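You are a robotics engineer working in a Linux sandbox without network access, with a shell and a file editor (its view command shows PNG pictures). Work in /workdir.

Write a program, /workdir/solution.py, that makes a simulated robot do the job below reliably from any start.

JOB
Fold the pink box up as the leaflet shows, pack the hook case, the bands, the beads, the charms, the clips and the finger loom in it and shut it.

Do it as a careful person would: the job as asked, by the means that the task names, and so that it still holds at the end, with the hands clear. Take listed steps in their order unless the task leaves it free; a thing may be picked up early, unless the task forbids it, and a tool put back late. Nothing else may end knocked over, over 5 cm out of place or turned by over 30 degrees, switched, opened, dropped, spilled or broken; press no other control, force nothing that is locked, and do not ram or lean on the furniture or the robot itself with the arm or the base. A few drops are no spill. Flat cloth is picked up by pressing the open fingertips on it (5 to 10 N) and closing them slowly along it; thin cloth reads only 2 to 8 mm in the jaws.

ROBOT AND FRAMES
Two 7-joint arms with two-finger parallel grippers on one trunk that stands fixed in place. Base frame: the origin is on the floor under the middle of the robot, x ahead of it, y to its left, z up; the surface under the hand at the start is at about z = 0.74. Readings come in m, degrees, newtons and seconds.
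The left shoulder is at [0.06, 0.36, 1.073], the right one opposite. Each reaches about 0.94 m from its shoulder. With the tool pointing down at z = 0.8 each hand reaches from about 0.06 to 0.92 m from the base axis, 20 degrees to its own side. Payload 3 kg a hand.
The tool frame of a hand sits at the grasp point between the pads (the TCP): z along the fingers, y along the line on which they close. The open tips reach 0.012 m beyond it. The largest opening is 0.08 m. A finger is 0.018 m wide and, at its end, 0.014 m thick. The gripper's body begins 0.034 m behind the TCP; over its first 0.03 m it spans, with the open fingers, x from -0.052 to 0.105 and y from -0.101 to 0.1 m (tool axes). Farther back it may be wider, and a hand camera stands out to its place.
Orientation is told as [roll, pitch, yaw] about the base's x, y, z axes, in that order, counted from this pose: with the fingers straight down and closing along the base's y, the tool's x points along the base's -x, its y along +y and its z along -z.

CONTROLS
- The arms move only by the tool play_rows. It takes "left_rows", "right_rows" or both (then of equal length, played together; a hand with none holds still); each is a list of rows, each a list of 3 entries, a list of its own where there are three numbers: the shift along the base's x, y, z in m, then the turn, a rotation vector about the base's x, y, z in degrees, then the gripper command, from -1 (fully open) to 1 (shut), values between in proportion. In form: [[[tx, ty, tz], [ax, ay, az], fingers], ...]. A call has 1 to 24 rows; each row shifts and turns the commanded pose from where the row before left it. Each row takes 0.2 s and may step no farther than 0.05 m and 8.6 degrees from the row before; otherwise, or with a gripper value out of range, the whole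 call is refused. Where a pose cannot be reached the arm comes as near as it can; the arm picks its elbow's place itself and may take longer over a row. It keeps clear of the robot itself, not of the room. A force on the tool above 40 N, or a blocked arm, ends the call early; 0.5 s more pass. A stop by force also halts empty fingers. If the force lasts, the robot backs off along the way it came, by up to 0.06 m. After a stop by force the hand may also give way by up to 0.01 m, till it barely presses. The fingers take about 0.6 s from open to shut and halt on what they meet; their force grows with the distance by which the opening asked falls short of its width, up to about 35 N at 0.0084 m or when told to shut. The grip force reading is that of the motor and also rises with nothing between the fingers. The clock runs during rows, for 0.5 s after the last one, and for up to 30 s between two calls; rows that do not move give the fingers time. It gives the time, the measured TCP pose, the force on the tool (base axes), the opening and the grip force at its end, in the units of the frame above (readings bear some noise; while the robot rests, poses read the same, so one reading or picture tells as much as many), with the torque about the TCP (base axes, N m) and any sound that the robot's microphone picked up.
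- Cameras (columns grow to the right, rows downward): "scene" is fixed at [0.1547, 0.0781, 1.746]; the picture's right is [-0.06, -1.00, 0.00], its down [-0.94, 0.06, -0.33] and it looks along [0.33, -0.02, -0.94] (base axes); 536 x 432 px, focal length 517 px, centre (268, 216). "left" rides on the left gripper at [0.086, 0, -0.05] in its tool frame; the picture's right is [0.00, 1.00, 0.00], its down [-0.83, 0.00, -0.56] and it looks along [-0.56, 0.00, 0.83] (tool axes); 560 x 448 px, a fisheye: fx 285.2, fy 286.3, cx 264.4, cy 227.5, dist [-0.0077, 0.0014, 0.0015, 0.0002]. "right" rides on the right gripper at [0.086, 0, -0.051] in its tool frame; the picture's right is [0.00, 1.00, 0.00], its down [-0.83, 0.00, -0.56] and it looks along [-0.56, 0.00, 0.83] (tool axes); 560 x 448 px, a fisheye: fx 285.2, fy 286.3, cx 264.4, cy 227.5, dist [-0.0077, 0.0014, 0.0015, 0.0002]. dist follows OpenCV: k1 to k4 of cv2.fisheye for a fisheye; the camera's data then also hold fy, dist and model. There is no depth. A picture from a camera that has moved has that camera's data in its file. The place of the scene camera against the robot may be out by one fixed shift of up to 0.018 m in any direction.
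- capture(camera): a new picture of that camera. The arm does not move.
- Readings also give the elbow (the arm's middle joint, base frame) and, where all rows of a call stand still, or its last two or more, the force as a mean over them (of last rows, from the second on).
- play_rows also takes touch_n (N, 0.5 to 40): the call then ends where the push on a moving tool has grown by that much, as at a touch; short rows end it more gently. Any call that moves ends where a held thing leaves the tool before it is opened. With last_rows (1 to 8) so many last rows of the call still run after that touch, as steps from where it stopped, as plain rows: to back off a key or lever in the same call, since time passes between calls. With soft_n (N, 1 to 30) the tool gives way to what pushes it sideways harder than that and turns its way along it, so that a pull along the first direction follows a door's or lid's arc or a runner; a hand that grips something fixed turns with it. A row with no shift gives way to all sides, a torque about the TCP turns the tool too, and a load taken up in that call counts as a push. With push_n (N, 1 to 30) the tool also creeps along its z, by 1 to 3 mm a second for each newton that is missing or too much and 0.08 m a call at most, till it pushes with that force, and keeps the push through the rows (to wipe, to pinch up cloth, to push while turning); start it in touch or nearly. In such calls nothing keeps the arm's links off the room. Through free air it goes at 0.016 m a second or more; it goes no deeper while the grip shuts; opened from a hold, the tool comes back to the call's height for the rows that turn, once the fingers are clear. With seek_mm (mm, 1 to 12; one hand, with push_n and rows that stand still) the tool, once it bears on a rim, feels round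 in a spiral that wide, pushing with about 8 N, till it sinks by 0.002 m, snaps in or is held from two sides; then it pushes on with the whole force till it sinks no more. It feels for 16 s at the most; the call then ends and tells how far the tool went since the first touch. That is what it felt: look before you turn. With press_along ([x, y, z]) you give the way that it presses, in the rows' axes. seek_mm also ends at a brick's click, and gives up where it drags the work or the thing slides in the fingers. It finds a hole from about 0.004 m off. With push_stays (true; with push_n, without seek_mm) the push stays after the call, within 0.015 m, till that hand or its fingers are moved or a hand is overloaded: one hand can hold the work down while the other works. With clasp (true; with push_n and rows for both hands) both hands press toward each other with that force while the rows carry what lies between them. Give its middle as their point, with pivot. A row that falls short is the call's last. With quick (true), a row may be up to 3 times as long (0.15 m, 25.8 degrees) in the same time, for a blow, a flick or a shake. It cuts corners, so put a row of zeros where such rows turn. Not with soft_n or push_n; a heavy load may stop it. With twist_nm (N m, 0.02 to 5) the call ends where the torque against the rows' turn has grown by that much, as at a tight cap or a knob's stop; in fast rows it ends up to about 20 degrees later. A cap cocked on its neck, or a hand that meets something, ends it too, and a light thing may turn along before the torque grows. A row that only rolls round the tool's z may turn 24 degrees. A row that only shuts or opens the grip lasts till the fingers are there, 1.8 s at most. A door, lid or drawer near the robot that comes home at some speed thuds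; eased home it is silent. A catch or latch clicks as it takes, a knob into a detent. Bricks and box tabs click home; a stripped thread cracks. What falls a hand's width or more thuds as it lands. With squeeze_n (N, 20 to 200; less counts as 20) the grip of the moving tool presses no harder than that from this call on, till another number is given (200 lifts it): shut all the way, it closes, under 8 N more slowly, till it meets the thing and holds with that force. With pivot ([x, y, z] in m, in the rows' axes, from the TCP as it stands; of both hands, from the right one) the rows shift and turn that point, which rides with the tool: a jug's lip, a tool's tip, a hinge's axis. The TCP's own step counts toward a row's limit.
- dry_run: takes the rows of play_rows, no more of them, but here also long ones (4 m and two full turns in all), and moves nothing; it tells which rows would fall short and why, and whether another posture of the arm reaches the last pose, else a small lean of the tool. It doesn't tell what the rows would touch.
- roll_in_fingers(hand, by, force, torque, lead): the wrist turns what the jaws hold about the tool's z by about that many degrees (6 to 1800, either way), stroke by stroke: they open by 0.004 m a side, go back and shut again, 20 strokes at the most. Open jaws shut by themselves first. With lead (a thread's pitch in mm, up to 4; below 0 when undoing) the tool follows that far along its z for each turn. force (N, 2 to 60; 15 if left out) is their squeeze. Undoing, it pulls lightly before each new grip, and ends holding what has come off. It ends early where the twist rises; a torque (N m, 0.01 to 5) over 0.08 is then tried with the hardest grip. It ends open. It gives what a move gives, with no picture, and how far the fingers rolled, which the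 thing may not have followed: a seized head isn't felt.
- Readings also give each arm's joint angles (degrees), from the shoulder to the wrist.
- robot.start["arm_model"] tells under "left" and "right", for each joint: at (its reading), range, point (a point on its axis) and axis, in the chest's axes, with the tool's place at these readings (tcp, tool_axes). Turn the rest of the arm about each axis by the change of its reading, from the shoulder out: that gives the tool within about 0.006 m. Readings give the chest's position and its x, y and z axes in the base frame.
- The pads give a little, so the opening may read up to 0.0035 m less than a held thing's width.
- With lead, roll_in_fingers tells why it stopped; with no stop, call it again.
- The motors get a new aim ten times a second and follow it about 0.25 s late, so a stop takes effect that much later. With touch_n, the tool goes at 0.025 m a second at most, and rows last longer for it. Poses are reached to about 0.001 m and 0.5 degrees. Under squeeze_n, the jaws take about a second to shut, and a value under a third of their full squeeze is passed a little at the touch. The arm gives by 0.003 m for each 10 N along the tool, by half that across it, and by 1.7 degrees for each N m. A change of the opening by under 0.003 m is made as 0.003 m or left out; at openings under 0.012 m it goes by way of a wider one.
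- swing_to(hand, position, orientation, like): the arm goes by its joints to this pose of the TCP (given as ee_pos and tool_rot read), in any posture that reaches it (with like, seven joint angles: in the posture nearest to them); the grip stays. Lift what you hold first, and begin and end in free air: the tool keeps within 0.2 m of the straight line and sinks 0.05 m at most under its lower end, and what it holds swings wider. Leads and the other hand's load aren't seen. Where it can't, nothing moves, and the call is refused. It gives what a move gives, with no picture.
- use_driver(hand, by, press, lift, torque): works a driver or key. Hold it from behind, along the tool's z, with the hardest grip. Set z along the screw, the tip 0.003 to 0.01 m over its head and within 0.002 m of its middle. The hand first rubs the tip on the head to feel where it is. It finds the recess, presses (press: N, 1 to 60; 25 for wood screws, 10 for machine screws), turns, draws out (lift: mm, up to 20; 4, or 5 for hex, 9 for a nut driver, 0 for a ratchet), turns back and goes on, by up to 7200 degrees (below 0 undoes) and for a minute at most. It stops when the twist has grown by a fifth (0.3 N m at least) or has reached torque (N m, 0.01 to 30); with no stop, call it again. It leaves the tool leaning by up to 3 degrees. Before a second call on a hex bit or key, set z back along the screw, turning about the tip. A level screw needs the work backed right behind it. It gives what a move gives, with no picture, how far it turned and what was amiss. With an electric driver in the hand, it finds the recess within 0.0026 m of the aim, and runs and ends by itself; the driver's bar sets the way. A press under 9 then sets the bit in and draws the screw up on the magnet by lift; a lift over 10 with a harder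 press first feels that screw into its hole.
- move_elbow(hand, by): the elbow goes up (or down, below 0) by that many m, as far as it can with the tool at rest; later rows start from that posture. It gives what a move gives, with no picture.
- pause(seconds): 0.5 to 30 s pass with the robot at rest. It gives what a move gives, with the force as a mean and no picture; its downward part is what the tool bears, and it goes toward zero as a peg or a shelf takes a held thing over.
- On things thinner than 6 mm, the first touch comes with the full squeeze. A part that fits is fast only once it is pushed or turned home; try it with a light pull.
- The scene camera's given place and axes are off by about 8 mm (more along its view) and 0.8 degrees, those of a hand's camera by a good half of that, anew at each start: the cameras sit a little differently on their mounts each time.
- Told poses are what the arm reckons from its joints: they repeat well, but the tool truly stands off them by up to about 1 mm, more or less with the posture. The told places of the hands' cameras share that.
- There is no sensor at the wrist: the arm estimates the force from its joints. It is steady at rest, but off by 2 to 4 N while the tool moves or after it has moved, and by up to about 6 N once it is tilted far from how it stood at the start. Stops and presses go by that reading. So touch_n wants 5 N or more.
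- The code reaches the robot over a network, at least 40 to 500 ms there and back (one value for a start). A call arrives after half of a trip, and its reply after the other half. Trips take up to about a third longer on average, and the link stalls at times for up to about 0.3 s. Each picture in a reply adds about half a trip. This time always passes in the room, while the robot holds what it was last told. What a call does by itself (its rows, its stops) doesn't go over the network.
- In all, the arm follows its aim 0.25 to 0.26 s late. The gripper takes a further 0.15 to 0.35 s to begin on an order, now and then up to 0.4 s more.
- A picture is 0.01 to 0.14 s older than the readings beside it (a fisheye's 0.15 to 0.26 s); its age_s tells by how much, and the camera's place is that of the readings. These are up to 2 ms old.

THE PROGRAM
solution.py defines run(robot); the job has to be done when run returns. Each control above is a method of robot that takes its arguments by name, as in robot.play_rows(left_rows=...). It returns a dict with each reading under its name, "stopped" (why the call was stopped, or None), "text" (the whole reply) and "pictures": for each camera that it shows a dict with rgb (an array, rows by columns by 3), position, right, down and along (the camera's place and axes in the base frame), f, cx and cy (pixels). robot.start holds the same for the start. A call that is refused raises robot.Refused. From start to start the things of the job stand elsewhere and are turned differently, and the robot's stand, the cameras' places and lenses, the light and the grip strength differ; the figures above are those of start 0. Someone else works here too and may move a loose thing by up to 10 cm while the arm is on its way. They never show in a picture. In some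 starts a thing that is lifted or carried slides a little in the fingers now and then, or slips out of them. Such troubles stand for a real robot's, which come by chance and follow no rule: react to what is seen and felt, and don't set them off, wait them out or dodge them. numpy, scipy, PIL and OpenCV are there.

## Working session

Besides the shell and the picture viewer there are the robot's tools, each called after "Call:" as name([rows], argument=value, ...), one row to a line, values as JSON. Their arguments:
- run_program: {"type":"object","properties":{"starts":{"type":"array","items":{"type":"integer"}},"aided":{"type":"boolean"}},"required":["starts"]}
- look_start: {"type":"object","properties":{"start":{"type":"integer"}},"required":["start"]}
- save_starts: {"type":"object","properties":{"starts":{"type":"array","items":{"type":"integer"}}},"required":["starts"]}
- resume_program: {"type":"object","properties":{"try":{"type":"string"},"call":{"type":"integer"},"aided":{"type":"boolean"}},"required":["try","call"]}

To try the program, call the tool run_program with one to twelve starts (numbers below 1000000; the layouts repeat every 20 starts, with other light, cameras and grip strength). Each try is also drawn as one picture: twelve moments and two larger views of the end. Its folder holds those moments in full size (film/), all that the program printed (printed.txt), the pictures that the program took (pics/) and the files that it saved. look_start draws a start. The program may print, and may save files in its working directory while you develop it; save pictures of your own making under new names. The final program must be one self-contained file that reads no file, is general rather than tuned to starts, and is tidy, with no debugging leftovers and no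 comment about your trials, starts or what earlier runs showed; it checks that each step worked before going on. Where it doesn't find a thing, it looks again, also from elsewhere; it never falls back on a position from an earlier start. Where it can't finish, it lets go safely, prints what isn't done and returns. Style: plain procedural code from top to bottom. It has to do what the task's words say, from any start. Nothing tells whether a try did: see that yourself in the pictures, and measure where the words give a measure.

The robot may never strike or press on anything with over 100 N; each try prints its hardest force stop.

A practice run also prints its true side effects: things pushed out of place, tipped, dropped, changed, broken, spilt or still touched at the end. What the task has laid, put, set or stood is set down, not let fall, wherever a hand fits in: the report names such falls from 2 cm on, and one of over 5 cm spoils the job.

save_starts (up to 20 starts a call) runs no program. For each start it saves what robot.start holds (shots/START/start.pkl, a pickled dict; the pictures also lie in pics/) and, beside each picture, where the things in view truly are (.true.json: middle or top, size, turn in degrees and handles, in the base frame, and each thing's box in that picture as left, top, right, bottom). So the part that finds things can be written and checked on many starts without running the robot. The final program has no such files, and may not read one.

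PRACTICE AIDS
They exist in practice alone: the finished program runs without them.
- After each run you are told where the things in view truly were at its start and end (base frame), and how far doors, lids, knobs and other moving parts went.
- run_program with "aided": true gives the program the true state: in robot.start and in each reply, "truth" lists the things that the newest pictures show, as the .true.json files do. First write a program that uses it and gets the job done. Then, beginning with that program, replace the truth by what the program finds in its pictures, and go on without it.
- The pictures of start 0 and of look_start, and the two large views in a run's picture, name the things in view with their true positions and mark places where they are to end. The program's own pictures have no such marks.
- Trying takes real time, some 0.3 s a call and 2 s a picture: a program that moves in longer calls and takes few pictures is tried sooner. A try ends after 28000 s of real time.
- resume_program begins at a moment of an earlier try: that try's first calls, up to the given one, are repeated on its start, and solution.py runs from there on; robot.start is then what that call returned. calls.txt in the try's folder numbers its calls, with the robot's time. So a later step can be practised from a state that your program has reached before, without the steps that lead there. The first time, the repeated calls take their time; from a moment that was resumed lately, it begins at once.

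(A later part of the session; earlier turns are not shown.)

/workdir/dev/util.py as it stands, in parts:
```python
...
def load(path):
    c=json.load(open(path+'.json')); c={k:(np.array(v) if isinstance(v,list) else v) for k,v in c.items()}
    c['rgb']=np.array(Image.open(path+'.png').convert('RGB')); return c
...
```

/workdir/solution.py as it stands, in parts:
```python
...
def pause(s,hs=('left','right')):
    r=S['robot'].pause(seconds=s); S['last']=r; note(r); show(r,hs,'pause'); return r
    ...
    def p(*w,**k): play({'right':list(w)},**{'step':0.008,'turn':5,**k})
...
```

View /workdir/view/a.png

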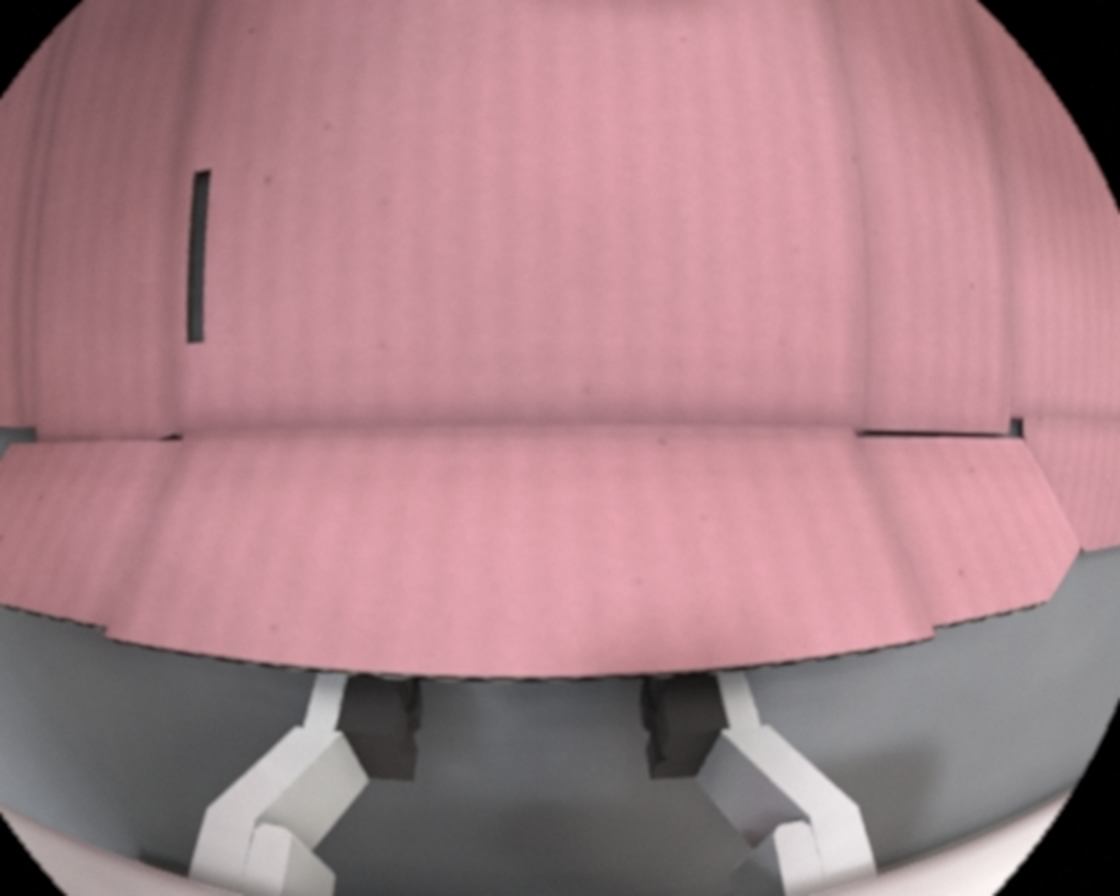

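```bash
mkdir -p /workdir/src; cd /workdir; cat > src/a_core.py <<'E'
import numpy as np
import cv2
from scipy.optimize import least_squares
from scipy.spatial.transform import Rotation

TABLE = 740.0
TIP = 12.0
DOWN = np.diag([-1.0, 1.0, -1.0])
S = {}


class Trouble(Exception):
    """A step could not be done."""


# ---------------------------------------------------------------- moving

def Rx(a):
    return Rotation.from_euler('x', a, degrees=True).as_matrix()


def Ry(a):
    return Rotation.from_euler('y', a, degrees=True).as_matrix()


def Rz(a):
    return Rotation.from_euler('z', a, degrees=True).as_matrix()


def sin(a):
    return np.sin(np.radians(a))


def cos(a):
    return np.cos(np.radians(a))


def set_frame(x, y, yaw, mirror):
    """Work in the box's frame: mm, x away from the robot, y toward the lid, z up from the table."""
    S['origin'] = np.array([x, y, TABLE])
    S['yaw'], S['mirror'] = yaw, mirror
    S['flip'] = np.diag([1.0, mirror, 1.0])
    S['axes'] = Rz(yaw) @ S['flip']
    S['arm'] = {'lid': 'left', 'front': 'right'} if mirror > 0 else {'lid': 'right', 'front': 'left'}


def to_world(p):
    return S['origin'] + np.asarray(p, float) @ S['axes'].T


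def to_box(p):
    return (np.asarray(p, float) - S['origin']) @ S['axes']


def measured(arm):
    """The fingertips' middle and the tool's axes, in the base frame."""
    axes = Rotation.from_euler('xyz', S['last'][arm + '_tool_rot'], degrees=True).as_matrix() @ DOWN
    return np.array(S['last'][arm + '_ee_pos']) * 1000 + TIP * axes[:, 2], axes


def where(hand):
    """A hand's pose in the box's frame: fingertips, turn from straight down, opening asked."""
    arm = S['arm'][hand]
    tip, axes = measured(arm)
    return to_box(tip), S['axes'].T @ axes @ S['flip'] @ DOWN, S['aim'][arm][2]


def force(hand):
    return np.array(S['last'][S['arm'][hand] + '_wrist_force']) @ S['axes']


def opening(hand):
    return S['last'][S['arm'][hand] + '_finger_gap'] * 1000


def resync(arm):
    tip, axes = measured(arm)
    S['aim'][arm] = (tip - TIP * axes[:, 2], axes, S['aim'][arm][2])


def begin(robot):
    S['robot'], S['last'] = robot, robot.start
    S['aim'] = {arm: (None, None, robot.start[arm + '_finger_gap'] * 1000) for arm in ('left', 'right')}
    for arm in S['aim']:
        resync(arm)


def move(step=40.0, turn=8.0, options=None, **paths):
    """Take each named hand through its poses (tip, turn, opening). Returns why it stopped, or None."""
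    arms = {hand: S['arm'][hand] for hand in paths}
    rows = {arm: [] for arm in arms.values()}
    for poses in zip(*paths.values()):
        legs, count = {}, 1
        for arm, (tip, tilt, gap) in zip(arms.values(), poses):
            axes = S['axes'] @ tilt @ DOWN @ S['flip']
            tcp = to_world(tip) - TIP * axes[:, 2]
            shift = tcp - S['aim'][arm][0]
            spin = Rotation.from_matrix(axes @ S['aim'][arm][1].T).as_rotvec(degrees=True)
            count = max(count, int(np.ceil(max(np.linalg.norm(shift) / step, np.linalg.norm(spin) / turn))))
            legs[arm] = shift, spin, float(np.clip(1 - gap / 40, -1, 1))
            S['aim'][arm] = tcp, axes, gap
        for arm, (shift, spin, grip) in legs.items():
            rows[arm] += [[(shift / count / 1000).tolist(), (spin / count).tolist(), grip]] * count
    total = len(next(iter(rows.values())))
    for first in range(0, total, 24):
        S['last'] = S['robot'].play_rows(**{arm + '_rows': r[first:first + 24] for arm, r in rows.items()},
                                         **(options or {}))
        trace(paths)  #DEV
        if S['last']['stopped']:
            for arm in rows:
                resync(arm)
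            return S['last']['stopped']
    return None


def wait(seconds):
    S['last'] = S['robot'].pause(seconds=seconds)
    trace([])  #DEV


def shifted(pose, by):
    return np.add(pose[0], by), pose[1], pose[2]


def raised(pose, z):
    return np.array([pose[0][0], pose[0][1], z]), pose[1], pose[2]


def rest_pose(hand):
    side = 1 if hand == 'lid' else -1
    return np.array([-20.0, 60 + side * 270, 170]), np.eye(3), 0


def travel(z=110, **goals):
    """Up, across and down again, so as to pass over the box and the things."""
    move(**{hand: [raised(where(hand), max(z, where(hand)[0][2])), raised(goal, max(z, goal[0][2])), goal]
            for hand, goal in goals.items()})


def retire(*hands):
    travel(**{hand: rest_pose(hand) for hand in hands})


def hold_down(hand, x, y, tilt, newtons=26, gap=70):
    """Pin the card to the table with both fingertips; the push stays till the hand moves again."""
    pose = np.array([x, y, 3 + 9 * np.sqrt(1 - tilt[2, 2] ** 2)]), tilt, gap
    travel(**{hand: shifted(pose, [0, 0, 10])})
    move(step=2, **{hand: [shifted(pose, [0, 0, 1])]})
    arm = S['arm'][hand]
    move(options=dict(push_n=newtons, push_stays=True, press_along=[0, 0, -1]), **{hand: [shifted(pose, [0, 0, 1])] * 3})
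    resync(arm)
E
cat > src/c_fold.py <<'E'


# ---------------------------------------------------------------- folding

FAR_SIDE = dict(at=(81.4, 0), way=0, width=47.2, hand='front', roll=0)
NEAR_SIDE = dict(at=(-81.4, 0), way=180, width=47.2, hand='lid', roll=180)
FAR_WING = dict(at=(77.2, 200), way=0, width=35.3, hand='front', roll=0)
NEAR_WING = dict(at=(-77.2, 200), way=180, width=35.3, hand='lid', roll=180)
FRONT = dict(at=(0, -71.6), way=-90, width=98.4, hand='front', roll=180)
FLAP = dict(at=(0, 251.6), way=90, width=38.4, hand='lid', roll=180)
STRIDE = 20.0


def panel_pose(panel, contact, corner, tilt):
    """The pose that brings a point of the fingers to a point given from the panel's crease (x outward)."""
    way = Rz(panel['way'])
    tip = np.array([*panel['at'], 1.5]) + way @ (np.asarray(contact) - tilt @ np.asarray(corner))
    return tip, way @ tilt @ Rz(panel['roll']), STRIDE


def edge_pose(panel, angle, lean, roll, yaw, finger, depth, squeeze):
    """One finger's outer corner on the upper rim of the panel's edge, depth mm above the finger's end."""
    across = finger * (STRIDE / 2 + 14)
    contact = Ry(-angle) @ [panel['width'] - squeeze, across, 1.5]
    return panel_pose(panel, contact, [-9, across, depth], Ry(lean) @ Rx(roll) @ Rz(yaw))


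def push_pose(panel, angle, lean, depth=9.0, squeeze=0.0):
    """Both fingers against the outside of the panel when it stands at that angle."""
    if angle + lean < 90:
        contact, corner = [panel['width'] - squeeze, 0, -1.5], [-9, 0, depth]
    else:
        contact, corner = [panel['width'] - depth, 0, -1.5], [-9, 0, 0]
    return panel_pose(panel, Ry(-angle) @ contact, corner, Ry(lean))


def sweep(first, last, each=8.0):
    return np.linspace(first, last, int(abs(last - first) / each) + 2)


def raise_edge(panel, angle):
    """Lift a flat panel: one finger drags its edge up, the other steps below it, then both push it round."""
    hand, up = panel['hand'], np.degrees(8.5 / panel['width'])
    start = edge_pose(panel, 0, -5, -1, 6, 1, 4, -5)
    travel(**{hand: shifted(start, [0, 0, 7])})
    move(step=2, **{hand: [start]})
    move(step=2, **{hand: [edge_pose(panel, 0, -5, -1, 6, 1, 4, 6)]})
    lean = -max(up + 1, 7)
    move(step=2, turn=3, **{hand: [edge_pose(panel, up, lean, -1, 6, 1, 4, 6)]})
    move(step=2, turn=3, **{hand: [edge_pose(panel, up, lean, 8, 6, 1, 4, 6),
                                   edge_pose(panel, up, lean, 8, 0, 1, 4, 6),
                                   edge_pose(panel, up, lean, 8, -6, -1, 10.7, 6)]})
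    move(step=2, turn=3, **{hand: [edge_pose(panel, up * 1.5, 0, 0, -6, -1, 10.7, 6),
                                   push_pose(panel, up * 2, 5, 7.7, 5)]})
    move(step=4, **{hand: [push_pose(panel, a, 10, 7.7, 3) for a in sweep(up * 2.5, angle)]})


def ease_off(panels, angle, lean):
    """Let the panels spring back under the fingers, then leave them outward and upward."""
    back = sweep(angle, 0.35 * angle)
    move(step=10, **{p['hand']: [push_pose(p, a, lean, 9, -2) for a in back] for p in panels})
    move(**{p['hand']: [shifted(where(p['hand']), Rz(p['way']) @ [8, 0, 4])] for p in panels})


def fold_pair(far, near, angle):
    """Start two opposite panels in turn, then bend both well past upright, each hand backing the other."""
    y = far['at'][1]
    hold_down('lid', -52, y, Ry(-30))
    raise_edge(far, 60)
    ease_off([far], 60, 10)
    travel(front=(np.array([150.0, y, 110]), Ry(10), 70), lid=(np.array([-150.0, y, 110]), Ry(-10), STRIDE))
    hold_down('front', 45, y, Ry(20))
    raise_edge(near, 60)
    ease_off([near], 60, 10)
    travel(**{p['hand']: push_pose(p, 22, 22, 9, -8) for p in (far, near)})
    move(step=6, **{p['hand']: [push_pose(p, a, 22) for a in sweep(22, angle)] for p in (far, near)})
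    wait(12)
    ease_off([far, near], angle, 22)


def ear_pose(side, end, angle, reach=40.0):
    """The shut fingers against the outside of an ear that is folded in by that angle."""
    along = np.array([-side * sin(angle), end * cos(angle), 0])
    outward = np.array([side * cos(angle), end * sin(angle), 0])
    clear = 1.5 + 9 * abs(outward[0]) + 14 * abs(outward[1])
    return np.array([side * 87.0, end * 68.4, 19.0]) + reach * along + clear * outward, np.eye(3), 0


def fold_ears(end):
    """Fold the two ears at the front (end -1) or the back (end 1) while the other hand pins the card."""
    hand, other = ('front', 'lid') if end < 0 else ('lid', 'front')
    retire('front', 'lid')
    hold_down(other, 0, -end * 150, Rx(end * 10) @ Rz(end * 90), 22)
    for side in (1, -1):
        travel(**{hand: ear_pose(side, end, -30)})
        move(step=8, **{hand: [ear_pose(side, end, a) for a in sweep(-30, 165, 12)]})
        wait(8)
        move(step=12, **{hand: [ear_pose(side, end, a) for a in sweep(165, 60, 15)]})
E
cat > src/y_dev.py <<'E'


np.set_printoptions(precision=1,suppress=True,linewidth=200)
_f=open('log.txt','w'); T={}
def log(*a): print(*a,file=_f,flush=True)
def note(r):
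    new=[t['name'] for t in r.get('truth',[])]
    for t in r.get('truth',[]): T[t['name']]=t
    if not new or 'origin' not in S: return ''
    s=' '.join(f"{''.join(w[:2] for w in n[9:].split())}={T[n]['now']:.0f}" for n in sorted(new) if abs(T[n].get('now',0))>1.9)
    if 'pink box' in new: b=T['pink box']; s+=f" |{np.round(to_box(np.array(b['centre'])*1000)).astype(int)} {b['yaw']:.0f} {b['tilt']}"
    return s
def trace(hs):
    r=S['last']; s=''
    for h in hs: s+=f" {h[0]}{where(h)[0]} F{np.round(force(h)).astype(int)} g{opening(h):.0f}"
    extra=[l[:160] for l in r['text'].split('\n') if not l.startswith(('left_','right_','chest','time','left joints','right joints','stops so far'))]
    import sys
    fr=sys._getframe(1); names=[]
    while fr and fr.f_code.co_name!='run': 
        if fr.f_code.co_name not in ('move','<dictcomp>','<listcomp>'): names.append(fr.f_code.co_name)
        fr=fr.f_back
    log(f"[{S['robot']._n-1}] {names[0] if names else ''}{s}",extra or '',note(r))
def cap(c):
    r=S['robot'].capture(camera=S['arm'].get(c,c)); log(f"[{S['robot']._n-1}] cap",c,note(r)); return r
def truebox(yaw=None):
    b=T['pink box']; y=b['yaw']; m=1 if abs(y)<90 else -1
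    set_frame(b['centre'][0]*1000,b['centre'][1]*1000,(y if m>0 else (y+360)%360-180) if yaw is None else yaw,m)
E
cat > dev/mk.sh <<'E'
#!/bin/bash
cd /workdir; cat src/[a-x]_*.py src/y_dev.py - > solution.py
E
cat > dev/last.sh <<'E'
#!/bin/bash
d=$(ls -d /workdir/runs/* | sort -V | tail -1); echo $d; grep -v -E "${1:-^\[[0-9]+\] (travel|hold_down) [^']*$}" $d/log.txt | cut -c1-230; ls $d/pics | grep png | grep -v 000_ | tr '\n' ' '
E
dev/mk.sh <<'E'
def run(robot):
    begin(robot); set_frame(547,-35,-3.4,1); note(robot.start)
    fold_pair(FAR_SIDE,NEAR_SIDE,140)
    fold_ears(-1)
    fold_ears(1)
    retire('front','lid')
    cap('scene')
E
```

```text
(no output)
```

Call:
run_program(starts=[0], aided=true)

```text
start 0: the program ran to its end; ended at 191 s after 60 calls; force stops 1, the hardest at 40 N; side effects: none; picture: runs/021_start0/film.png
truly, at the start (base frame, m): pink box middle [0.547, -0.035, 0.741], turned -3.0 degrees; hook case middle [0.468, -0.328, 0.748], turned 177.0 degrees; pink box inside top [0.547, -0.034, 0.743], turned -3.0 degrees; bands middle [0.43, 0.358, 0.75], turned -51.0 degrees; beads middle [0.73, 0.337, 0.75], turned 147.0 degrees; charms middle [0.5, 0.336, 0.75], turned 171.0 degrees; clips middle [0.497, -0.255, 0.748], turned -115.0 degrees; finger loom middle [0.58, -0.271, 0.751], turned -18.0 degrees; pink box wall top middle [0.54, -0.157, 0.741], turned to -0.0 degrees (shut 90.0, open 0.0); pink box inner wall middle [0.538, -0.184, 0.741], turned to 0.0 degrees (shut 90.0, open 0.0); pink box front wall middle [0.541, -0.13, 0.741], turned to -0.0 degrees (shut 90.0, open 0.0); pink box lid flap middle [0.563, 0.235, 0.741], turned to 0.0 degrees (shut 90.0, open 0.0); pink box left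 front ear middle [0.436, -0.126, 0.741], turned to -0.0 degrees (shut 90.0, open 0.0); pink box right front ear middle [0.646, -0.139, 0.741], turned to -0.0 degrees (shut 90.0, open 0.0); pink box lid middle [0.558, 0.15, 0.741], turned to 0.0 degrees (shut 90.0, open 0.0); pink box left side middle [0.442, -0.029, 0.741], turned to -0.0 degrees (shut 90.0, open 0.0)
truly, at the end (base frame, m): pink box middle [0.544, -0.028, 0.742], turned -4.0 degrees; hook case middle [0.468, -0.328, 0.748], turned 177.0 degrees; pink box inside top [0.544, -0.026, 0.743], turned -4.0 degrees; bands middle [0.43, 0.358, 0.75], turned -51.0 degrees; beads middle [0.73, 0.337, 0.75], turned 147.0 degrees; charms middle [0.5, 0.336, 0.75], turned 171.0 degrees; clips middle [0.497, -0.255, 0.748], turned -115.0 degrees; finger loom middle [0.58, -0.271, 0.751], turned -18.0 degrees; pink box lid flap middle [0.565, 0.242, 0.742], turned to 0.0 degrees (shut 90.0, open 0.0); pink box inner wall middle [0.533, -0.176, 0.742], turned to 0.0 degrees (shut 90.0, open 0.0); pink box wall top middle [0.535, -0.15, 0.742], turned to -0.0 degrees (shut 90.0, open 0.0); pink box front wall middle [0.537, -0.123, 0.742], turned to -0.0 degrees (shut 90.0, open 0.0); pink box lid middle [0.558, 0.157, 0.741], turned to -0.0 degrees (shut 90.0, open 0.0); pink box left lid wing middle [0.464, 0.167, 0.742], turned to 0.4 degrees (shut 90.0, open 0.0); pink box left front ear middle [0.432, -0.117, 0.742], turned to 0.0 degrees (shut 90.0, open 0.0); pink box right front ear middle [0.641, -0.133, 0.749], turned to -0.0 degrees (shut 90.0, open 0.0)
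truly, parts that move: pink box wall top turns from 90 (shut) to 0 (open) degrees: -0 at the start, -0 to -0 on the way, -0 at the end; pink box inner wall turns from 90 (shut) to 0 (open) degrees: 0 at the start, 0 to 0 on the way, 0 at the end; pink box front wall turns from 90 (shut) to 0 (open) degrees: -0 at the start, -0 to -0 on the way, -0 at the end; pink box lid flap turns from 90 (shut) to 0 (open) degrees: 0 at the start, 0 to 0 on the way, 0 at the end; pink box left front ear turns from 90 (shut) to 0 (open) degrees: -0 at the start, -0 to -0 on the way, 0 at the end; pink box right front ear turns from 90 (shut) to 0 (open) degrees: -0 at the start, -0 to -0 on the way, -0 at the end; pink box lid turns from 90 (shut) to 0 (open) degrees: 0 at the start, 0 to 0.2 on the way, -0 at the end; pink box left side turns from 90 (shut) to 0 (open) degrees: -0 at the start, -0.1 to 0.6 on the way, 0 at the end
```

```bash
cd /workdir; dev/last.sh
```

```text
dev/last.sh: line 2: unexpected EOF while looking for matching `''
```

```bash
cd /workdir; cat > dev/last.sh <<'E'
#!/bin/bash
d=${1:-$(ls -d /workdir/runs/* | sort -V | tail -1)}; echo $d
grep -v -P "^\[[0-9]+\] (travel|wait) [^']*$" $d/log.txt | sed -E 's/\[ +/[/g; s/ +/ /g; s/\. / /g; s/\.\]/]/g' | cut -c1-250; ls $d/pics | grep png | grep -v 000_ | tr '\n' ' '
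E
dev/last.sh | head -42
```

```text
/workdir/runs/021_start0
[2] hold_down l[-52.1 -0.1 8 ] F[2 1 0] g70 |[0 0 1] -3 0
[3] hold_down l[-51.8 -0.2 7.1] F[-2 6 26] g70 |[0 0 1] -3 0
[5] raise_edge f[145.2 1.7 0.9] F[1 -1 0] g20 |[0 0 1] -3 0
[6] raise_edge f[138.5 1.3 2.5] F[11 -1 -1] g20 risi=2 |[0 -1 1] -3 0
[7] raise_edge f[136.7 0.6 9.8] F[9 0 -4] g20 risi=10 |[-1 -1 1] -3 0
[8] raise_edge f[137.3 -1.1 6.9] F[9 -2 -2] g20 risi=10 |[-1 -1 1] -3 0
[9] raise_edge f[133.8 -1.3 8.1] F[11 -3 -3] g21 risi=15 |[-1 -2 1] -4 0
[10] raise_edge f[116.8 -1 33.2] F[7 -1 3] g20 risi=54 |[-2 -2 1] -4 0
[11] ease_off f[135.1 0.5 8.2] F[0 1 0] g20 risi=25 |[-1 -2 1] -4 0
[12] ease_off f[142.9 0.8 12.3] F[0 3 1] g20 risi=25 |[-1 -2 1] -4 0
[15] hold_down f[45 0.3 7 ] F[1 1 1] g69 risi=25 |[-1 -1 1] -4 0
[16] hold_down f[46.5 1.3 4.8] F[-6 -4 25] g69 risi=25 |[0 -1 1] -4 0
[17] travel l[-146.6 -1.3 1.2] F[1 2 1] g20 ['stopped in row 7 (left hand): the force on the tool passed its limit at 40 N (the readings are from after the stop); the commanded pose is now the measured one'] risi=25 |[1 0 1] -4 0
[18] raise_edge l[-146.6 -1.3 1.4] F[0 1 3] g20 risi=25 |[1 0 1] -4 0
[19] raise_edge l[-135.5 -1.4 1.3] F[-3 1 3] g20 risi=25 |[4 0 1] -3 0
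[20] raise_edge l[-134 -1.2 4.8] F[2 1 -1] g20 risi=25 |[6 0 1] -3 0
[21] raise_edge l[-134 -1.1 4.8] F[2 1 -1] g20 ['left hand out of reach, approached as far as the arm can: row 1 (row 1: the arm would meet the other arm; short by 0.001 m and 3.0 degrees)'] risi=25 |[6 0 1] -3 0
[22] raise_edge l[-129.6 -0.3 5.9] F[1 2 -2] g20 risi=25 |[12 2 1] -3 0
[23] raise_edge l[-112.6 -0.8 28.9] F[1 1 -1] g20 risi=25 |[12 3 1] -3 0
[24] ease_off l[-135 -0.4 6.4] F[1 0 1] g20 risi=25 |[12 3 1] -3 0
[25] ease_off l[-144.4 -1.5 10.7] F[0 1 -2] g20 risi=25 |[12 3 1] -3 0
[27] fold_pair f[62.4 0.7 23.6] F[1 2 1] g20 l[-61.8 -0.7 23.5] F[1 1 2] g20 risi=18 |[-3 6 2] -4 0
[29] ease_off f[120.4 0.3 25.8] F[3 -2 1] g20 l[-120.1 -0.4 25.3] F[1 0 1] g20 risi=18 |[-3 6 2] -4 0
[30] ease_off f[129.1 0.3 29.7] F[0 -2 0] g20 l[-129.2 -1.3 29 ] F[1 0 2] g20 risi=18 |[-3 6 2] -4 0
[33] hold_down l[0.7 146.6 9 ] F[-1 1 9] g70 risi=18 |[-3 6 2] -4 0
[34] hold_down l[0.9 146.7 8.2] F[-4 2 22] g70 risi=18 |[-3 6 2] -4 0
[36] fold_ears f[44.4 -60.2 19 ] F[0 -2 0] g0 risi=18 |[-3 6 2] -4 0
[37] fold_ears f[63.4 -33.6 19.5] F[1 -2 0] g0 risi=18 |[-2 6 2] -4 0
[39] fold_ears f[61.9 -104 19.2] F[1 0 -2] g0 |[-2 6 2] -4 0
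[41] fold_ears f[-43.6 -60.3 19.6] F[1 0 0] g0 |[-2 6 2] -4 0
[42] fold_ears f[-62.8 -33.1 18.7] F[1 -2 0] g0 |[-2 6 2] -4 0
[44] fold_ears f[-60.6 -103.8 19.4] F[2 0 -1] g0 |[-2 6 2] -4 0
[47] hold_down f[1.2 -149.2 5.8] F[0 -2 -1] g69 risi=18 |[-3 7 2] -4 0
[48] hold_down f[1.4 -149.5 3.6] F[-6 -4 21] g70 risi=18 |[-3 7 2] -4 0
[50] fold_ears l[43.2 61.7 8.2] F[1 1 -1] g0 risi=18 |[-3 7 2] -4 0
[51] fold_ears l[62.8 33.9 8.7] F[-1 2 0] g0 risi=18 |[-3 7 2] -4 0
[53] fold_ears l[61.3 104.8 9.1] F[0 0 1] g0 risi=18 |[-3 7 2] -4 0
[55] fold_ears l[-45 61.5 8.5] F[1 2 0] g0 |[-3 7 2] -4 0
[56] fold_ears l[-64.1 34.4 8.6] F[2 2 -1] g0 |[-3 7 2] -4 0
[58] fold_ears l[-62.2 104.8 8.4] F[0 1 0] g0 |[-2 7 2] -4 0
[60] cap scene |[-3 7 2] -4 0
```

```bash
cd /workdir; cat > dev/arm.py <<'E'
import numpy as np, pickle, sys
sys.path.insert(0,'/workdir/src')
exec(open('/workdir/src/a_core.py').read()); exec(open('/workdir/src/c_fold.py').read())
M=pickle.load(open('/workdir/shots/0/start.pkl','rb'))['arm_model']
CH=np.array([0,0,1073.])
def fk(arm,q):
    m=M[arm]; R=np.eye(3); t=np.zeros(3); pts=[]; axs=[]
    for i in range(7):
        p=np.array(m['point'][i])*1000+CH; a=np.array(m['axis'][i]); a=a/np.linalg.norm(a)
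        pts.append(R@p+t); axs.append(R@a)
        Ri=Rotation.from_rotvec(a*np.radians(q[i]-m['at'][i])).as_matrix()
        t=t+R@(p-Ri@p); R=R@Ri
    return R@(np.array(m['tcp'])*1000+CH)+t, R@np.array(m['tool_axes']).T, np.array(pts), np.array(axs)
def ik(arm,tcp,A,q0=None):
    q=np.array(M[arm]['at'],float) if q0 is None else q0.copy(); rest=np.array([0,-5,0,135,0,50,0.])
    for it in range(60):
        p,R,pts,axs=fk(arm,q)
        e=np.r_[(tcp-p)/1000,Rotation.from_matrix(A@R.T).as_rotvec()*0.3]
        J=np.vstack([np.cross(axs,p-pts).T/1000,axs.T*0.3])
        Jp=J.T@np.linalg.inv(J@J.T+1e-5*np.eye(6))
        d=Jp@e; d*=min(1,0.15/(np.abs(d).max()+1e-9))
        q+=np.degrees(d)
        if np.linalg.norm(e)<1e-4: break
    return q
def caps(arm,q):
    p,R,P,A=fk(arm,q); x,y,z=R.T; tip=p+12*z; w=P[4]; f=A[4]; s=A[5]
    C={'fore':(w-310*f,w-210*f,60),'strip':(w-200*f+80*s,w-60*f+80*s,28),'wrist':(w-20*s,w+65*s,52),
       'l7':(p-230*z,p-130*z,50),'l6':(w,p-207*z,50),
       'body':(p-66*z-70*y,p-66*z+70*y,33),'back':(p-60*z-32*x,p-100*z-32*x,22),'cam':(p-58*z+30*x,p-58*z+82*x,24),
       'f1':(tip-9*z,p-34*z,14),'elbow':(P[3]-50*A[3],P[3]+50*A[3],65)}
    return C
def segd(a,b,c,d):
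    t=np.linspace(0,1,12)[:,None]; X=a+t*(b-a); Y=c+t*(d-c)
    return np.linalg.norm(X[:,None]-Y[None],axis=2).min()
def config(**poses):
    C={};Q={}
    for h,(tip,tilt,gap) in poses.items():
        A=S['axes']@tilt@DOWN@S['flip']; arm=S['arm'][h]
        Q[h]=ik(arm,to_world(tip)-12*A[:,2],A); C[h]=caps(arm,Q[h])
    best=min((segd(a[0],a[1],b[0],b[1])-a[2]-b[2],n,k) for n,a in C['front'].items() for k,b in C['lid'].items())
    return best,Q
def clear(name,**poses):
    out=[]
    for x,y,m in ((547,-35,1),(350,0,1),(580,0,1),(450,50,1),(450,0,-1),(560,50,-1)):
        set_frame(x,y,0,m); b,Q=config(**poses); out.append(f"{b[0]:.0f}{b[1][:2]}/{b[2][:2]}")
    print(name,' '.join(out))
E
cat > /tmp/t.py <<'E'
exec(open('/workdir/dev/arm.py').read())
np.set_printoptions(precision=0,suppress=True)
set_frame(547,-35,-3.4,1)
b,Q=config(front=([131,0,13],Ry(-18),0),lid=([-50,0,7],Ry(-25),70)); print('018 touch',b,Q)
print('018 ok',config(front=([135,0,11],Ry(-15),0),lid=([-50,0,7],Ry(-25),70))[0])
print('021 limit',config(lid=edge_pose(NEAR_SIDE,10,-11,4,6,1,4,6),front=([46,0,7],Ry(20),70))[0])
print('021 far ok',config(front=edge_pose(FAR_SIDE,10,-11,8,6,1,4,6),lid=([-52,0,7],Ry(-30),70))[0])
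print('021 squeeze ok',config(front=push_pose(FAR_SIDE,140,22),lid=push_pose(NEAR_SIDE,140,22))[0])
print('020 ok',config(front=push_pose(FAR_SIDE,150,25),lid=([-62,0,7],Ry(-30),70))[0])
for far,near in ((FAR_SIDE,NEAR_SIDE),(FAR_WING,NEAR_WING)):
  y=far['at'][1]
  clear('far',front=edge_pose(far,10,-8,-1,6,1,4,6),lid=([-45,y,7],Ry(-30),70))
  clear('far60',front=push_pose(far,60,10),lid=([-45,y,7],Ry(-30),70))
  clear('near',lid=edge_pose(near,10,-8,-1,6,1,4,6),front=([45,y,7],Ry(22),70))
  clear('nearroll',lid=edge_pose(near,10,-8,8,6,1,4,6),front=([45,y,7],Ry(22),70))
  clear('near60',lid=push_pose(near,60,10),front=([45,y,7],Ry(22),70))
  clear('squeeze',front=push_pose(far,140,22),lid=push_pose(near,140,22))
E
python3 /tmp/t.py; grep -n "play_rows" runs/021_start0/calls.txt | sed -n 20,22p | cut -c1-300
```

```text
018 touch (np.float64(-10.594709481681619), 'wrist', 'l7') {'front': array([ 32.,  47.,  -6., 102., -19.,  17.,  50.]), 'lid': array([ 61.,  39., -22., 122., -57.,   4.,  99.])}
018 ok (np.float64(0.5586513032552034), 'wrist', 'l7')
021 limit (np.float64(5.473832006361917), 'wrist', 'l7')
021 far ok (np.float64(-27.21404409405369), 'wrist', 'strip')
021 squeeze ok (np.float64(12.094525458864226), 'cam', 'strip')
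020 ok (np.float64(-33.5086063536673), 'cam', 'strip')
far -41wr/st -25st/wr -17wr/st -40st/wr 45wr/wr 52ca/ba
far60 -17ca/st 1wr/wr 15ca/st 1wr/wr 56ca/ba 56ca/ba
near 23st/l7 24wr/l7 12st/l7 24wr/l7 37ca/ba 37ca/ba
nearroll 27wr/l7 27wr/l7 22st/l7 28wr/l7 38ca/ba 38ca/ba
near60 21ca/st -18wr/wr 37ca/st 2ca/st 44ca/ba 44ca/ba
squeeze -2ca/st -19wr/wr 24ca/st -30ca/st 26ca/ba 26ca/ba
far 23wr/l7 37ca/ba 5wr/l7 -39wr/wr 24wr/wr 37ca/ba
far60 33ca/ba 44ca/ba 22ca/ba -17st/wr 44ca/ba 32ca/ba
near -6st/l7 12wr/l7 -21wr/l7 10wr/l7 20ca/ba 13ca/ba
nearroll 11wr/l7 23ca/ba 4ca/bo 22ca/ba 23ca/ba 18ca/ba
near60 26ca/ba 34ca/ba 13ca/ba -41ca/st 34ca/ba 26ca/ba
squeeze 20ca/ba 36ca/ba 15ca/bo -15wr/wr 36ca/ba 20ca/ba
20:20 41.2 s play_rows
21:21 42.2 s play_rows
22:22 44.6 s play_rows
```

```bash
cd /workdir; python3 - <<'E'
import re
s=open('src/a_core.py').read()
i=s.index('def rest_pose')
s=s[:i]+'''def aimed(hand):
    """The pose last asked of a hand, in the box's frame."""
    tcp, axes, gap = S['aim'][S['arm'][hand]]
    return to_box(tcp + TIP * axes[:, 2]), S['axes'].T @ axes @ S['flip'] @ DOWN, gap


def rest_pose(hand):
    side = 1 if hand == 'lid' else -1
    return np.array([-20.0, 40 + side * 240, 130]), np.eye(3), 0


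def travel(z=85, **goals):
    """Up, across and gently down again, so as to pass over the box and the things."""
    paths = {}
    for hand, goal in goals.items():
        now = aimed(hand)
        top = max(z, goal[0][2])
        paths[hand] = [raised(now, max(z, now[0][2])), raised(goal, top)]
        paths[hand] += [raised(goal, min(top, goal[0][2] + h)) for h in (22, 8, 0)]
    move(turn=8.4, **paths)


def retire(*hands):
    travel(**{hand: rest_pose(hand) for hand in hands})


def hold_down(hand, x, y, tilt, newtons=26, gap=70):
    """Pin the card to the table with both fingertips, until the hand is moved again."""
    pose = np.array([x, y, 3 + 9 * np.sqrt(1 - tilt[2, 2] ** 2)]), tilt, gap
    travel(**{hand: shifted(pose, [0, 0, 7])})
    free = force(hand)[2]
    move(step=2, **{hand: [shifted(pose, [0, 0, -6])]})
    more = np.clip((newtons - force(hand)[2] + free) / 2.6, 0, 8)
    move(step=3, **{hand: [shifted(pose, [0, 0, -6 - more])]})
'''
open('src/a_core.py','w').write(s)
s=open('src/y_dev.py').read()
s=s.replace("    r=S['last']; s=''\n","    r=S['last']; s=''\n    import json; print(json.dumps({k:v for k,v in r.items() if k.startswith(('left','right','time'))}|{'n':S['robot']._n-1},default=lambda a:a.tolist()),file=_g,flush=True)\n").replace("T={}\n","T={}; _g=open('joints.txt','w')\n",1)
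open('src/y_dev.py','w').write(s)
s=open('src/c_fold.py').read()
s=s.replace("lean = -max(up + 1, 7)","lean = -max(up - 2, 6)").replace("hold_down('front', 45, y, Ry(20))","hold_down('front', 48, y, Ry(24))")
s=s.replace("move(**{p['hand']: [shifted(where(p['hand']), Rz(p['way']) @ [8, 0, 4])] for p in panels})","move(**{p['hand']: [shifted(aimed(p['hand']), Rz(p['way']) @ [8, 0, 4])] for p in panels})")
s=s.replace("[150.0, y, 110]","[140.0, y, 85]").replace("[-150.0, y, 110]","[-150.0, y, 85]")
open('src/c_fold.py','w').write(s)
E
dev/mk.sh <<'E'
def run(robot):
    begin(robot); set_frame(547,-35,-3.4,1); note(robot.start)
    fold_pair(FAR_SIDE,NEAR_SIDE,140)
    retire('front','lid')
    cap('scene')
E
```

```text
(no output)
```

Call:
run_program(starts=[0], aided=true)

```text
start 0: the program ran to its end; ended at 83 s after 32 calls; force stops 0; side effects: none; picture: runs/022_start0/film.png
truly, at the start (base frame, m): pink box middle [0.547, -0.035, 0.741], turned -3.0 degrees; hook case middle [0.468, -0.328, 0.748], turned 177.0 degrees; pink box inside top [0.547, -0.034, 0.743], turned -3.0 degrees; bands middle [0.43, 0.358, 0.75], turned -51.0 degrees; beads middle [0.73, 0.337, 0.75], turned 147.0 degrees; charms middle [0.5, 0.336, 0.75], turned 171.0 degrees; clips middle [0.497, -0.255, 0.748], turned -115.0 degrees; finger loom middle [0.58, -0.271, 0.751], turned -18.0 degrees; pink box wall top middle [0.54, -0.157, 0.741], turned to -0.0 degrees (shut 90.0, open 0.0); pink box inner wall middle [0.538, -0.184, 0.741], turned to 0.0 degrees (shut 90.0, open 0.0); pink box front wall middle [0.541, -0.13, 0.741], turned to -0.0 degrees (shut 90.0, open 0.0); pink box lid flap middle [0.563, 0.235, 0.741], turned to 0.0 degrees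 (shut 90.0, open 0.0); pink box left front ear middle [0.436, -0.126, 0.741], turned to -0.0 degrees (shut 90.0, open 0.0); pink box right front ear middle [0.646, -0.139, 0.741], turned to -0.0 degrees (shut 90.0, open 0.0); pink box lid middle [0.558, 0.15, 0.741], turned to 0.0 degrees (shut 90.0, open 0.0); pink box left side middle [0.442, -0.029, 0.741], turned to -0.0 degrees (shut 90.0, open 0.0)
truly, at the end (base frame, m): pink box middle [0.537, -0.034, 0.742], turned -4.0 degrees; hook case middle [0.468, -0.328, 0.748], turned 177.0 degrees; pink box inside top [0.537, -0.032, 0.743], turned -4.0 degrees; bands middle [0.43, 0.358, 0.75], turned -51.0 degrees; beads middle [0.73, 0.337, 0.75], turned 147.0 degrees; charms middle [0.5, 0.336, 0.75], turned 171.0 degrees; clips middle [0.497, -0.255, 0.748], turned -115.0 degrees; finger loom middle [0.58, -0.271, 0.751], turned -18.0 degrees; pink box lid flap middle [0.557, 0.236, 0.742], turned to -0.0 degrees (shut 90.0, open 0.0); pink box inner wall middle [0.525, -0.182, 0.742], turned to -0.0 degrees (shut 90.0, open 0.0); pink box wall top middle [0.527, -0.155, 0.742], turned to -0.0 degrees (shut 90.0, open 0.0); pink box lid middle [0.551, 0.151, 0.742], turned to 0.0 degrees (shut 90.0, open 0.0); pink box front wall middle [0.53, -0.129, 0.742], turned to -0.0 degrees (shut 90.0, open 0.0); pink box left lid wing middle [0.457, 0.161, 0.742], turned to 0.0 degrees (shut 90.0, open 0.0); pink box right front ear middle [0.632, -0.139, 0.752], turned to -0.0 degrees (shut 90.0, open 0.0); pink box right lid wing middle [0.646, 0.147, 0.742], turned to 0.0 degrees (shut 90.0, open 0.0)
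truly, parts that move: pink box wall top turns from 90 (shut) to 0 (open) degrees: -0 at the start, -0 to -0 on the way, -0 at the end; pink box inner wall turns from 90 (shut) to 0 (open) degrees: 0 at the start, 0 to 0 on the way, -0 at the end; pink box front wall turns from 90 (shut) to 0 (open) degrees: -0 at the start, -0 to -0 on the way, -0 at the end; pink box lid flap turns from 90 (shut) to 0 (open) degrees: 0 at the start, 0 to 0 on the way, -0 at the end; pink box left front ear turns from 90 (shut) to 0 (open) degrees: -0 at the start, -0 to 0.1 on the way, 0.1 at the end; pink box right front ear turns from 90 (shut) to 0 (open) degrees: -0 at the start, -0 to -0 on the way, -0 at the end; pink box lid turns from 90 (shut) to 0 (open) degrees: 0 at the start, 0 to 0 on the way, 0 at the end; pink box left side turns from 90 (shut) to 0 (open) degrees: -0 at the start, -0 to 5 on the way, 0.8 at the end
```

```bash
cd /workdir; dev/last.sh
```

```text
/workdir/runs/022_start0
[2] hold_down l[-52.3 -0.1 7 ] F[0 5 16] g70 |[0 0 1] -3 0
[3] hold_down l[-52.3 -0.2 6.8] F[-2 5 29] g70 |[0 0 1] -3 0
[5] raise_edge f[144.6 1.6 0.7] F[2 0 0] g20 |[0 -1 1] -3 0
[6] raise_edge f[138.2 1.1 2.3] F[13 1 -2] g20 risi=2 |[0 -1 1] -3 0
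[7] raise_edge f[136.9 0.4 9.7] F[11 1 -4] g20 risi=10 |[-1 -1 1] -3 0
[8] raise_edge f[137.2 -1.2 5.5] F[7 -2 -2] g21 risi=9 |[-1 -1 1] -3 0
[9] raise_edge f[133.8 -1.5 8.2] F[12 0 -3] g20 risi=15 |[-1 -1 1] -4 0
[10] raise_edge f[115.9 -1.4 33 ] F[7 0 1] g20 risi=55 |[-1 -1 1] -4 0
[11] ease_off f[134.5 0.1 7.4] F[2 0 -1] g20 risi=25 |[-1 -1 1] -4 0
[12] ease_off f[142.6 0.2 11.1] F[2 0 0] g20 risi=25 |[-1 -1 1] -4 0
[15] hold_down f[48.5 0.8 5.7] F[-3 -4 13] g69 risi=25 |[-1 -1 1] -4 0
[16] hold_down f[49.2 1.3 5.4] F[-6 -5 24] g69 risi=25 |[0 0 1] -4 0
[18] raise_edge l[-145.8 -1.5 1.5] F[-1 2 3] g20 risi=25 |[0 0 1] -4 0
[19] raise_edge l[-138.9 -1.7 1.2] F[-10 2 8] g20 risi=25 |[0 0 1] -4 0
[20] raise_edge l[-136.9 -1.1 6.3] F[-5 0 -1] g20 lesi=5 risi=25 |[2 0 1] -3 0
[21] raise_edge l[-136.4 0.2 4.9] F[-5 2 4] g20 risi=25 |[2 0 1] -4 0
[22] raise_edge l[-129.7 -0.3 5.7] F[1 2 0] g20 risi=25 |[3 0 1] -4 0
[23] raise_edge l[-113.3 -0 29.7] F[2 0 0] g20 risi=25 |[3 0 1] -4 0
[24] ease_off l[-136 0.4 6.7] F[1 0 0] g20 risi=25 |[3 0 1] -4 0
[25] ease_off l[-144.1 -0.4 11.1] F[2 1 0] g20 risi=25 |[3 0 1] -4 0
[27] fold_pair f[61.9 -0.1 23.5] F[1 0 0] g20 l[-62.6 -0.4 23.1] F[0 1 1] g20 risi=25 |[-10 0 2] -4 0
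[29] ease_off f[119.5 0.1 25.3] F[2 0 0] g20 l[-120.2 0.2 25.2] F[1 2 0] g20 risi=25 |[-10 0 2] -4 0
[30] ease_off f[128.3 0.1 29.8] F[0 0 1] g20 l[-128.6 -0.1 28.9] F[2 0 -1] g20 risi=25 |[-10 0 2] -4 0
[32] cap scene |[-10 0 2] -4 0
044_scene.png 
```

```bash
cd /workdir; python3 - <<'E'
s=open('src/c_fold.py').read()
i=s.index('def raise_edge'); j=s.index('def ease_off')
s=s[:i]+'''def catch_edge(panel):
    """Get the fingers below a flat panel's edge: one drags the edge up, the other steps down beside it."""
    hand, out = panel['hand'], Rz(panel['way'])[:, 0]
    up = np.degrees(7.0 / panel['width'])
    lean = -max(up, 6)
    start = edge_pose(panel, 0, -5, -1, 6, 1, 4, -5)
    travel(**{hand: shifted(start, [0, 0, 7])})
    move(step=2.5, **{hand: [start]})
    free, squeeze = force(hand) @ out, 7.0
    for _ in range(4):
        move(step=3, **{hand: [edge_pose(panel, 0, -5, -1, 6, 1, 4, squeeze)]})
        push = force(hand) @ out - free
        if push > 10:
            break
        squeeze += (13 - push) / 2
    lift = 0.0
    for _ in range(3):
        move(step=2, turn=3, **{hand: [shifted(edge_pose(panel, up, lean, -1, 6, 1, 4, squeeze), [0, 0, lift])]})
        off = where(hand)[0] - edge_pose(panel, up, lean, -1, 6, 1, 4, 0)[0]
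        push = force(hand) @ out - free
        if push < 2.5:
            return None
        if push > 9 and off[2] > -0.5:
            break
        squeeze += max(12 - push, 0) / 2
        lift += max(0.7 - off[2], 0)
    found = dict(panel, at=tuple(panel['at'] + (off @ out) * out[:2]))
    squeeze += off @ out
    roll = np.degrees((5.3 + off[2]) / (STRIDE + 28))
    steps = [edge_pose(found, up, lean, roll, 6, 1, 4, squeeze), edge_pose(found, up, lean, roll, 0, 1, 4, squeeze),
             edge_pose(found, up, lean, roll, -6, -1, 10.1 + off[2], squeeze),
             edge_pose(found, up * 1.6, 0, 0, -6, -1, 10.1 + off[2], squeeze), push_pose(found, up * 2.4, 5, 7, squeeze)]
    move(step=2.5, turn=4, **{hand: [shifted(pose, [0, 0, lift]) for pose in steps]})
    return found if force(hand) @ out - free > 4 else None


def raise_edge(panel, angle):
    """Bring a flat panel up to that angle."""
    hand = panel['hand']
    for _ in range(4):
        found = catch_edge(panel)
        if found:
            first = np.degrees(21 / panel['width'])
            move(step=6, **{hand: [push_pose(found, a, 10, 7, 3) for a in sweep(first, angle)]})
            return
        move(step=6, **{hand: [shifted(aimed(hand), Rz(panel['way']) @ [20, 0, 0])]})
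    raise Trouble('a panel would not come up from the table')


'''+s[j:]
open('src/c_fold.py','w').write(s)
E
dev/mk.sh <<'E'
def run(robot):
    begin(robot); note(robot.start); truebox()
    fold_pair(FAR_SIDE,NEAR_SIDE,140)
    retire('front','lid')
    cap('scene')
E
```

```text
(no output)
```

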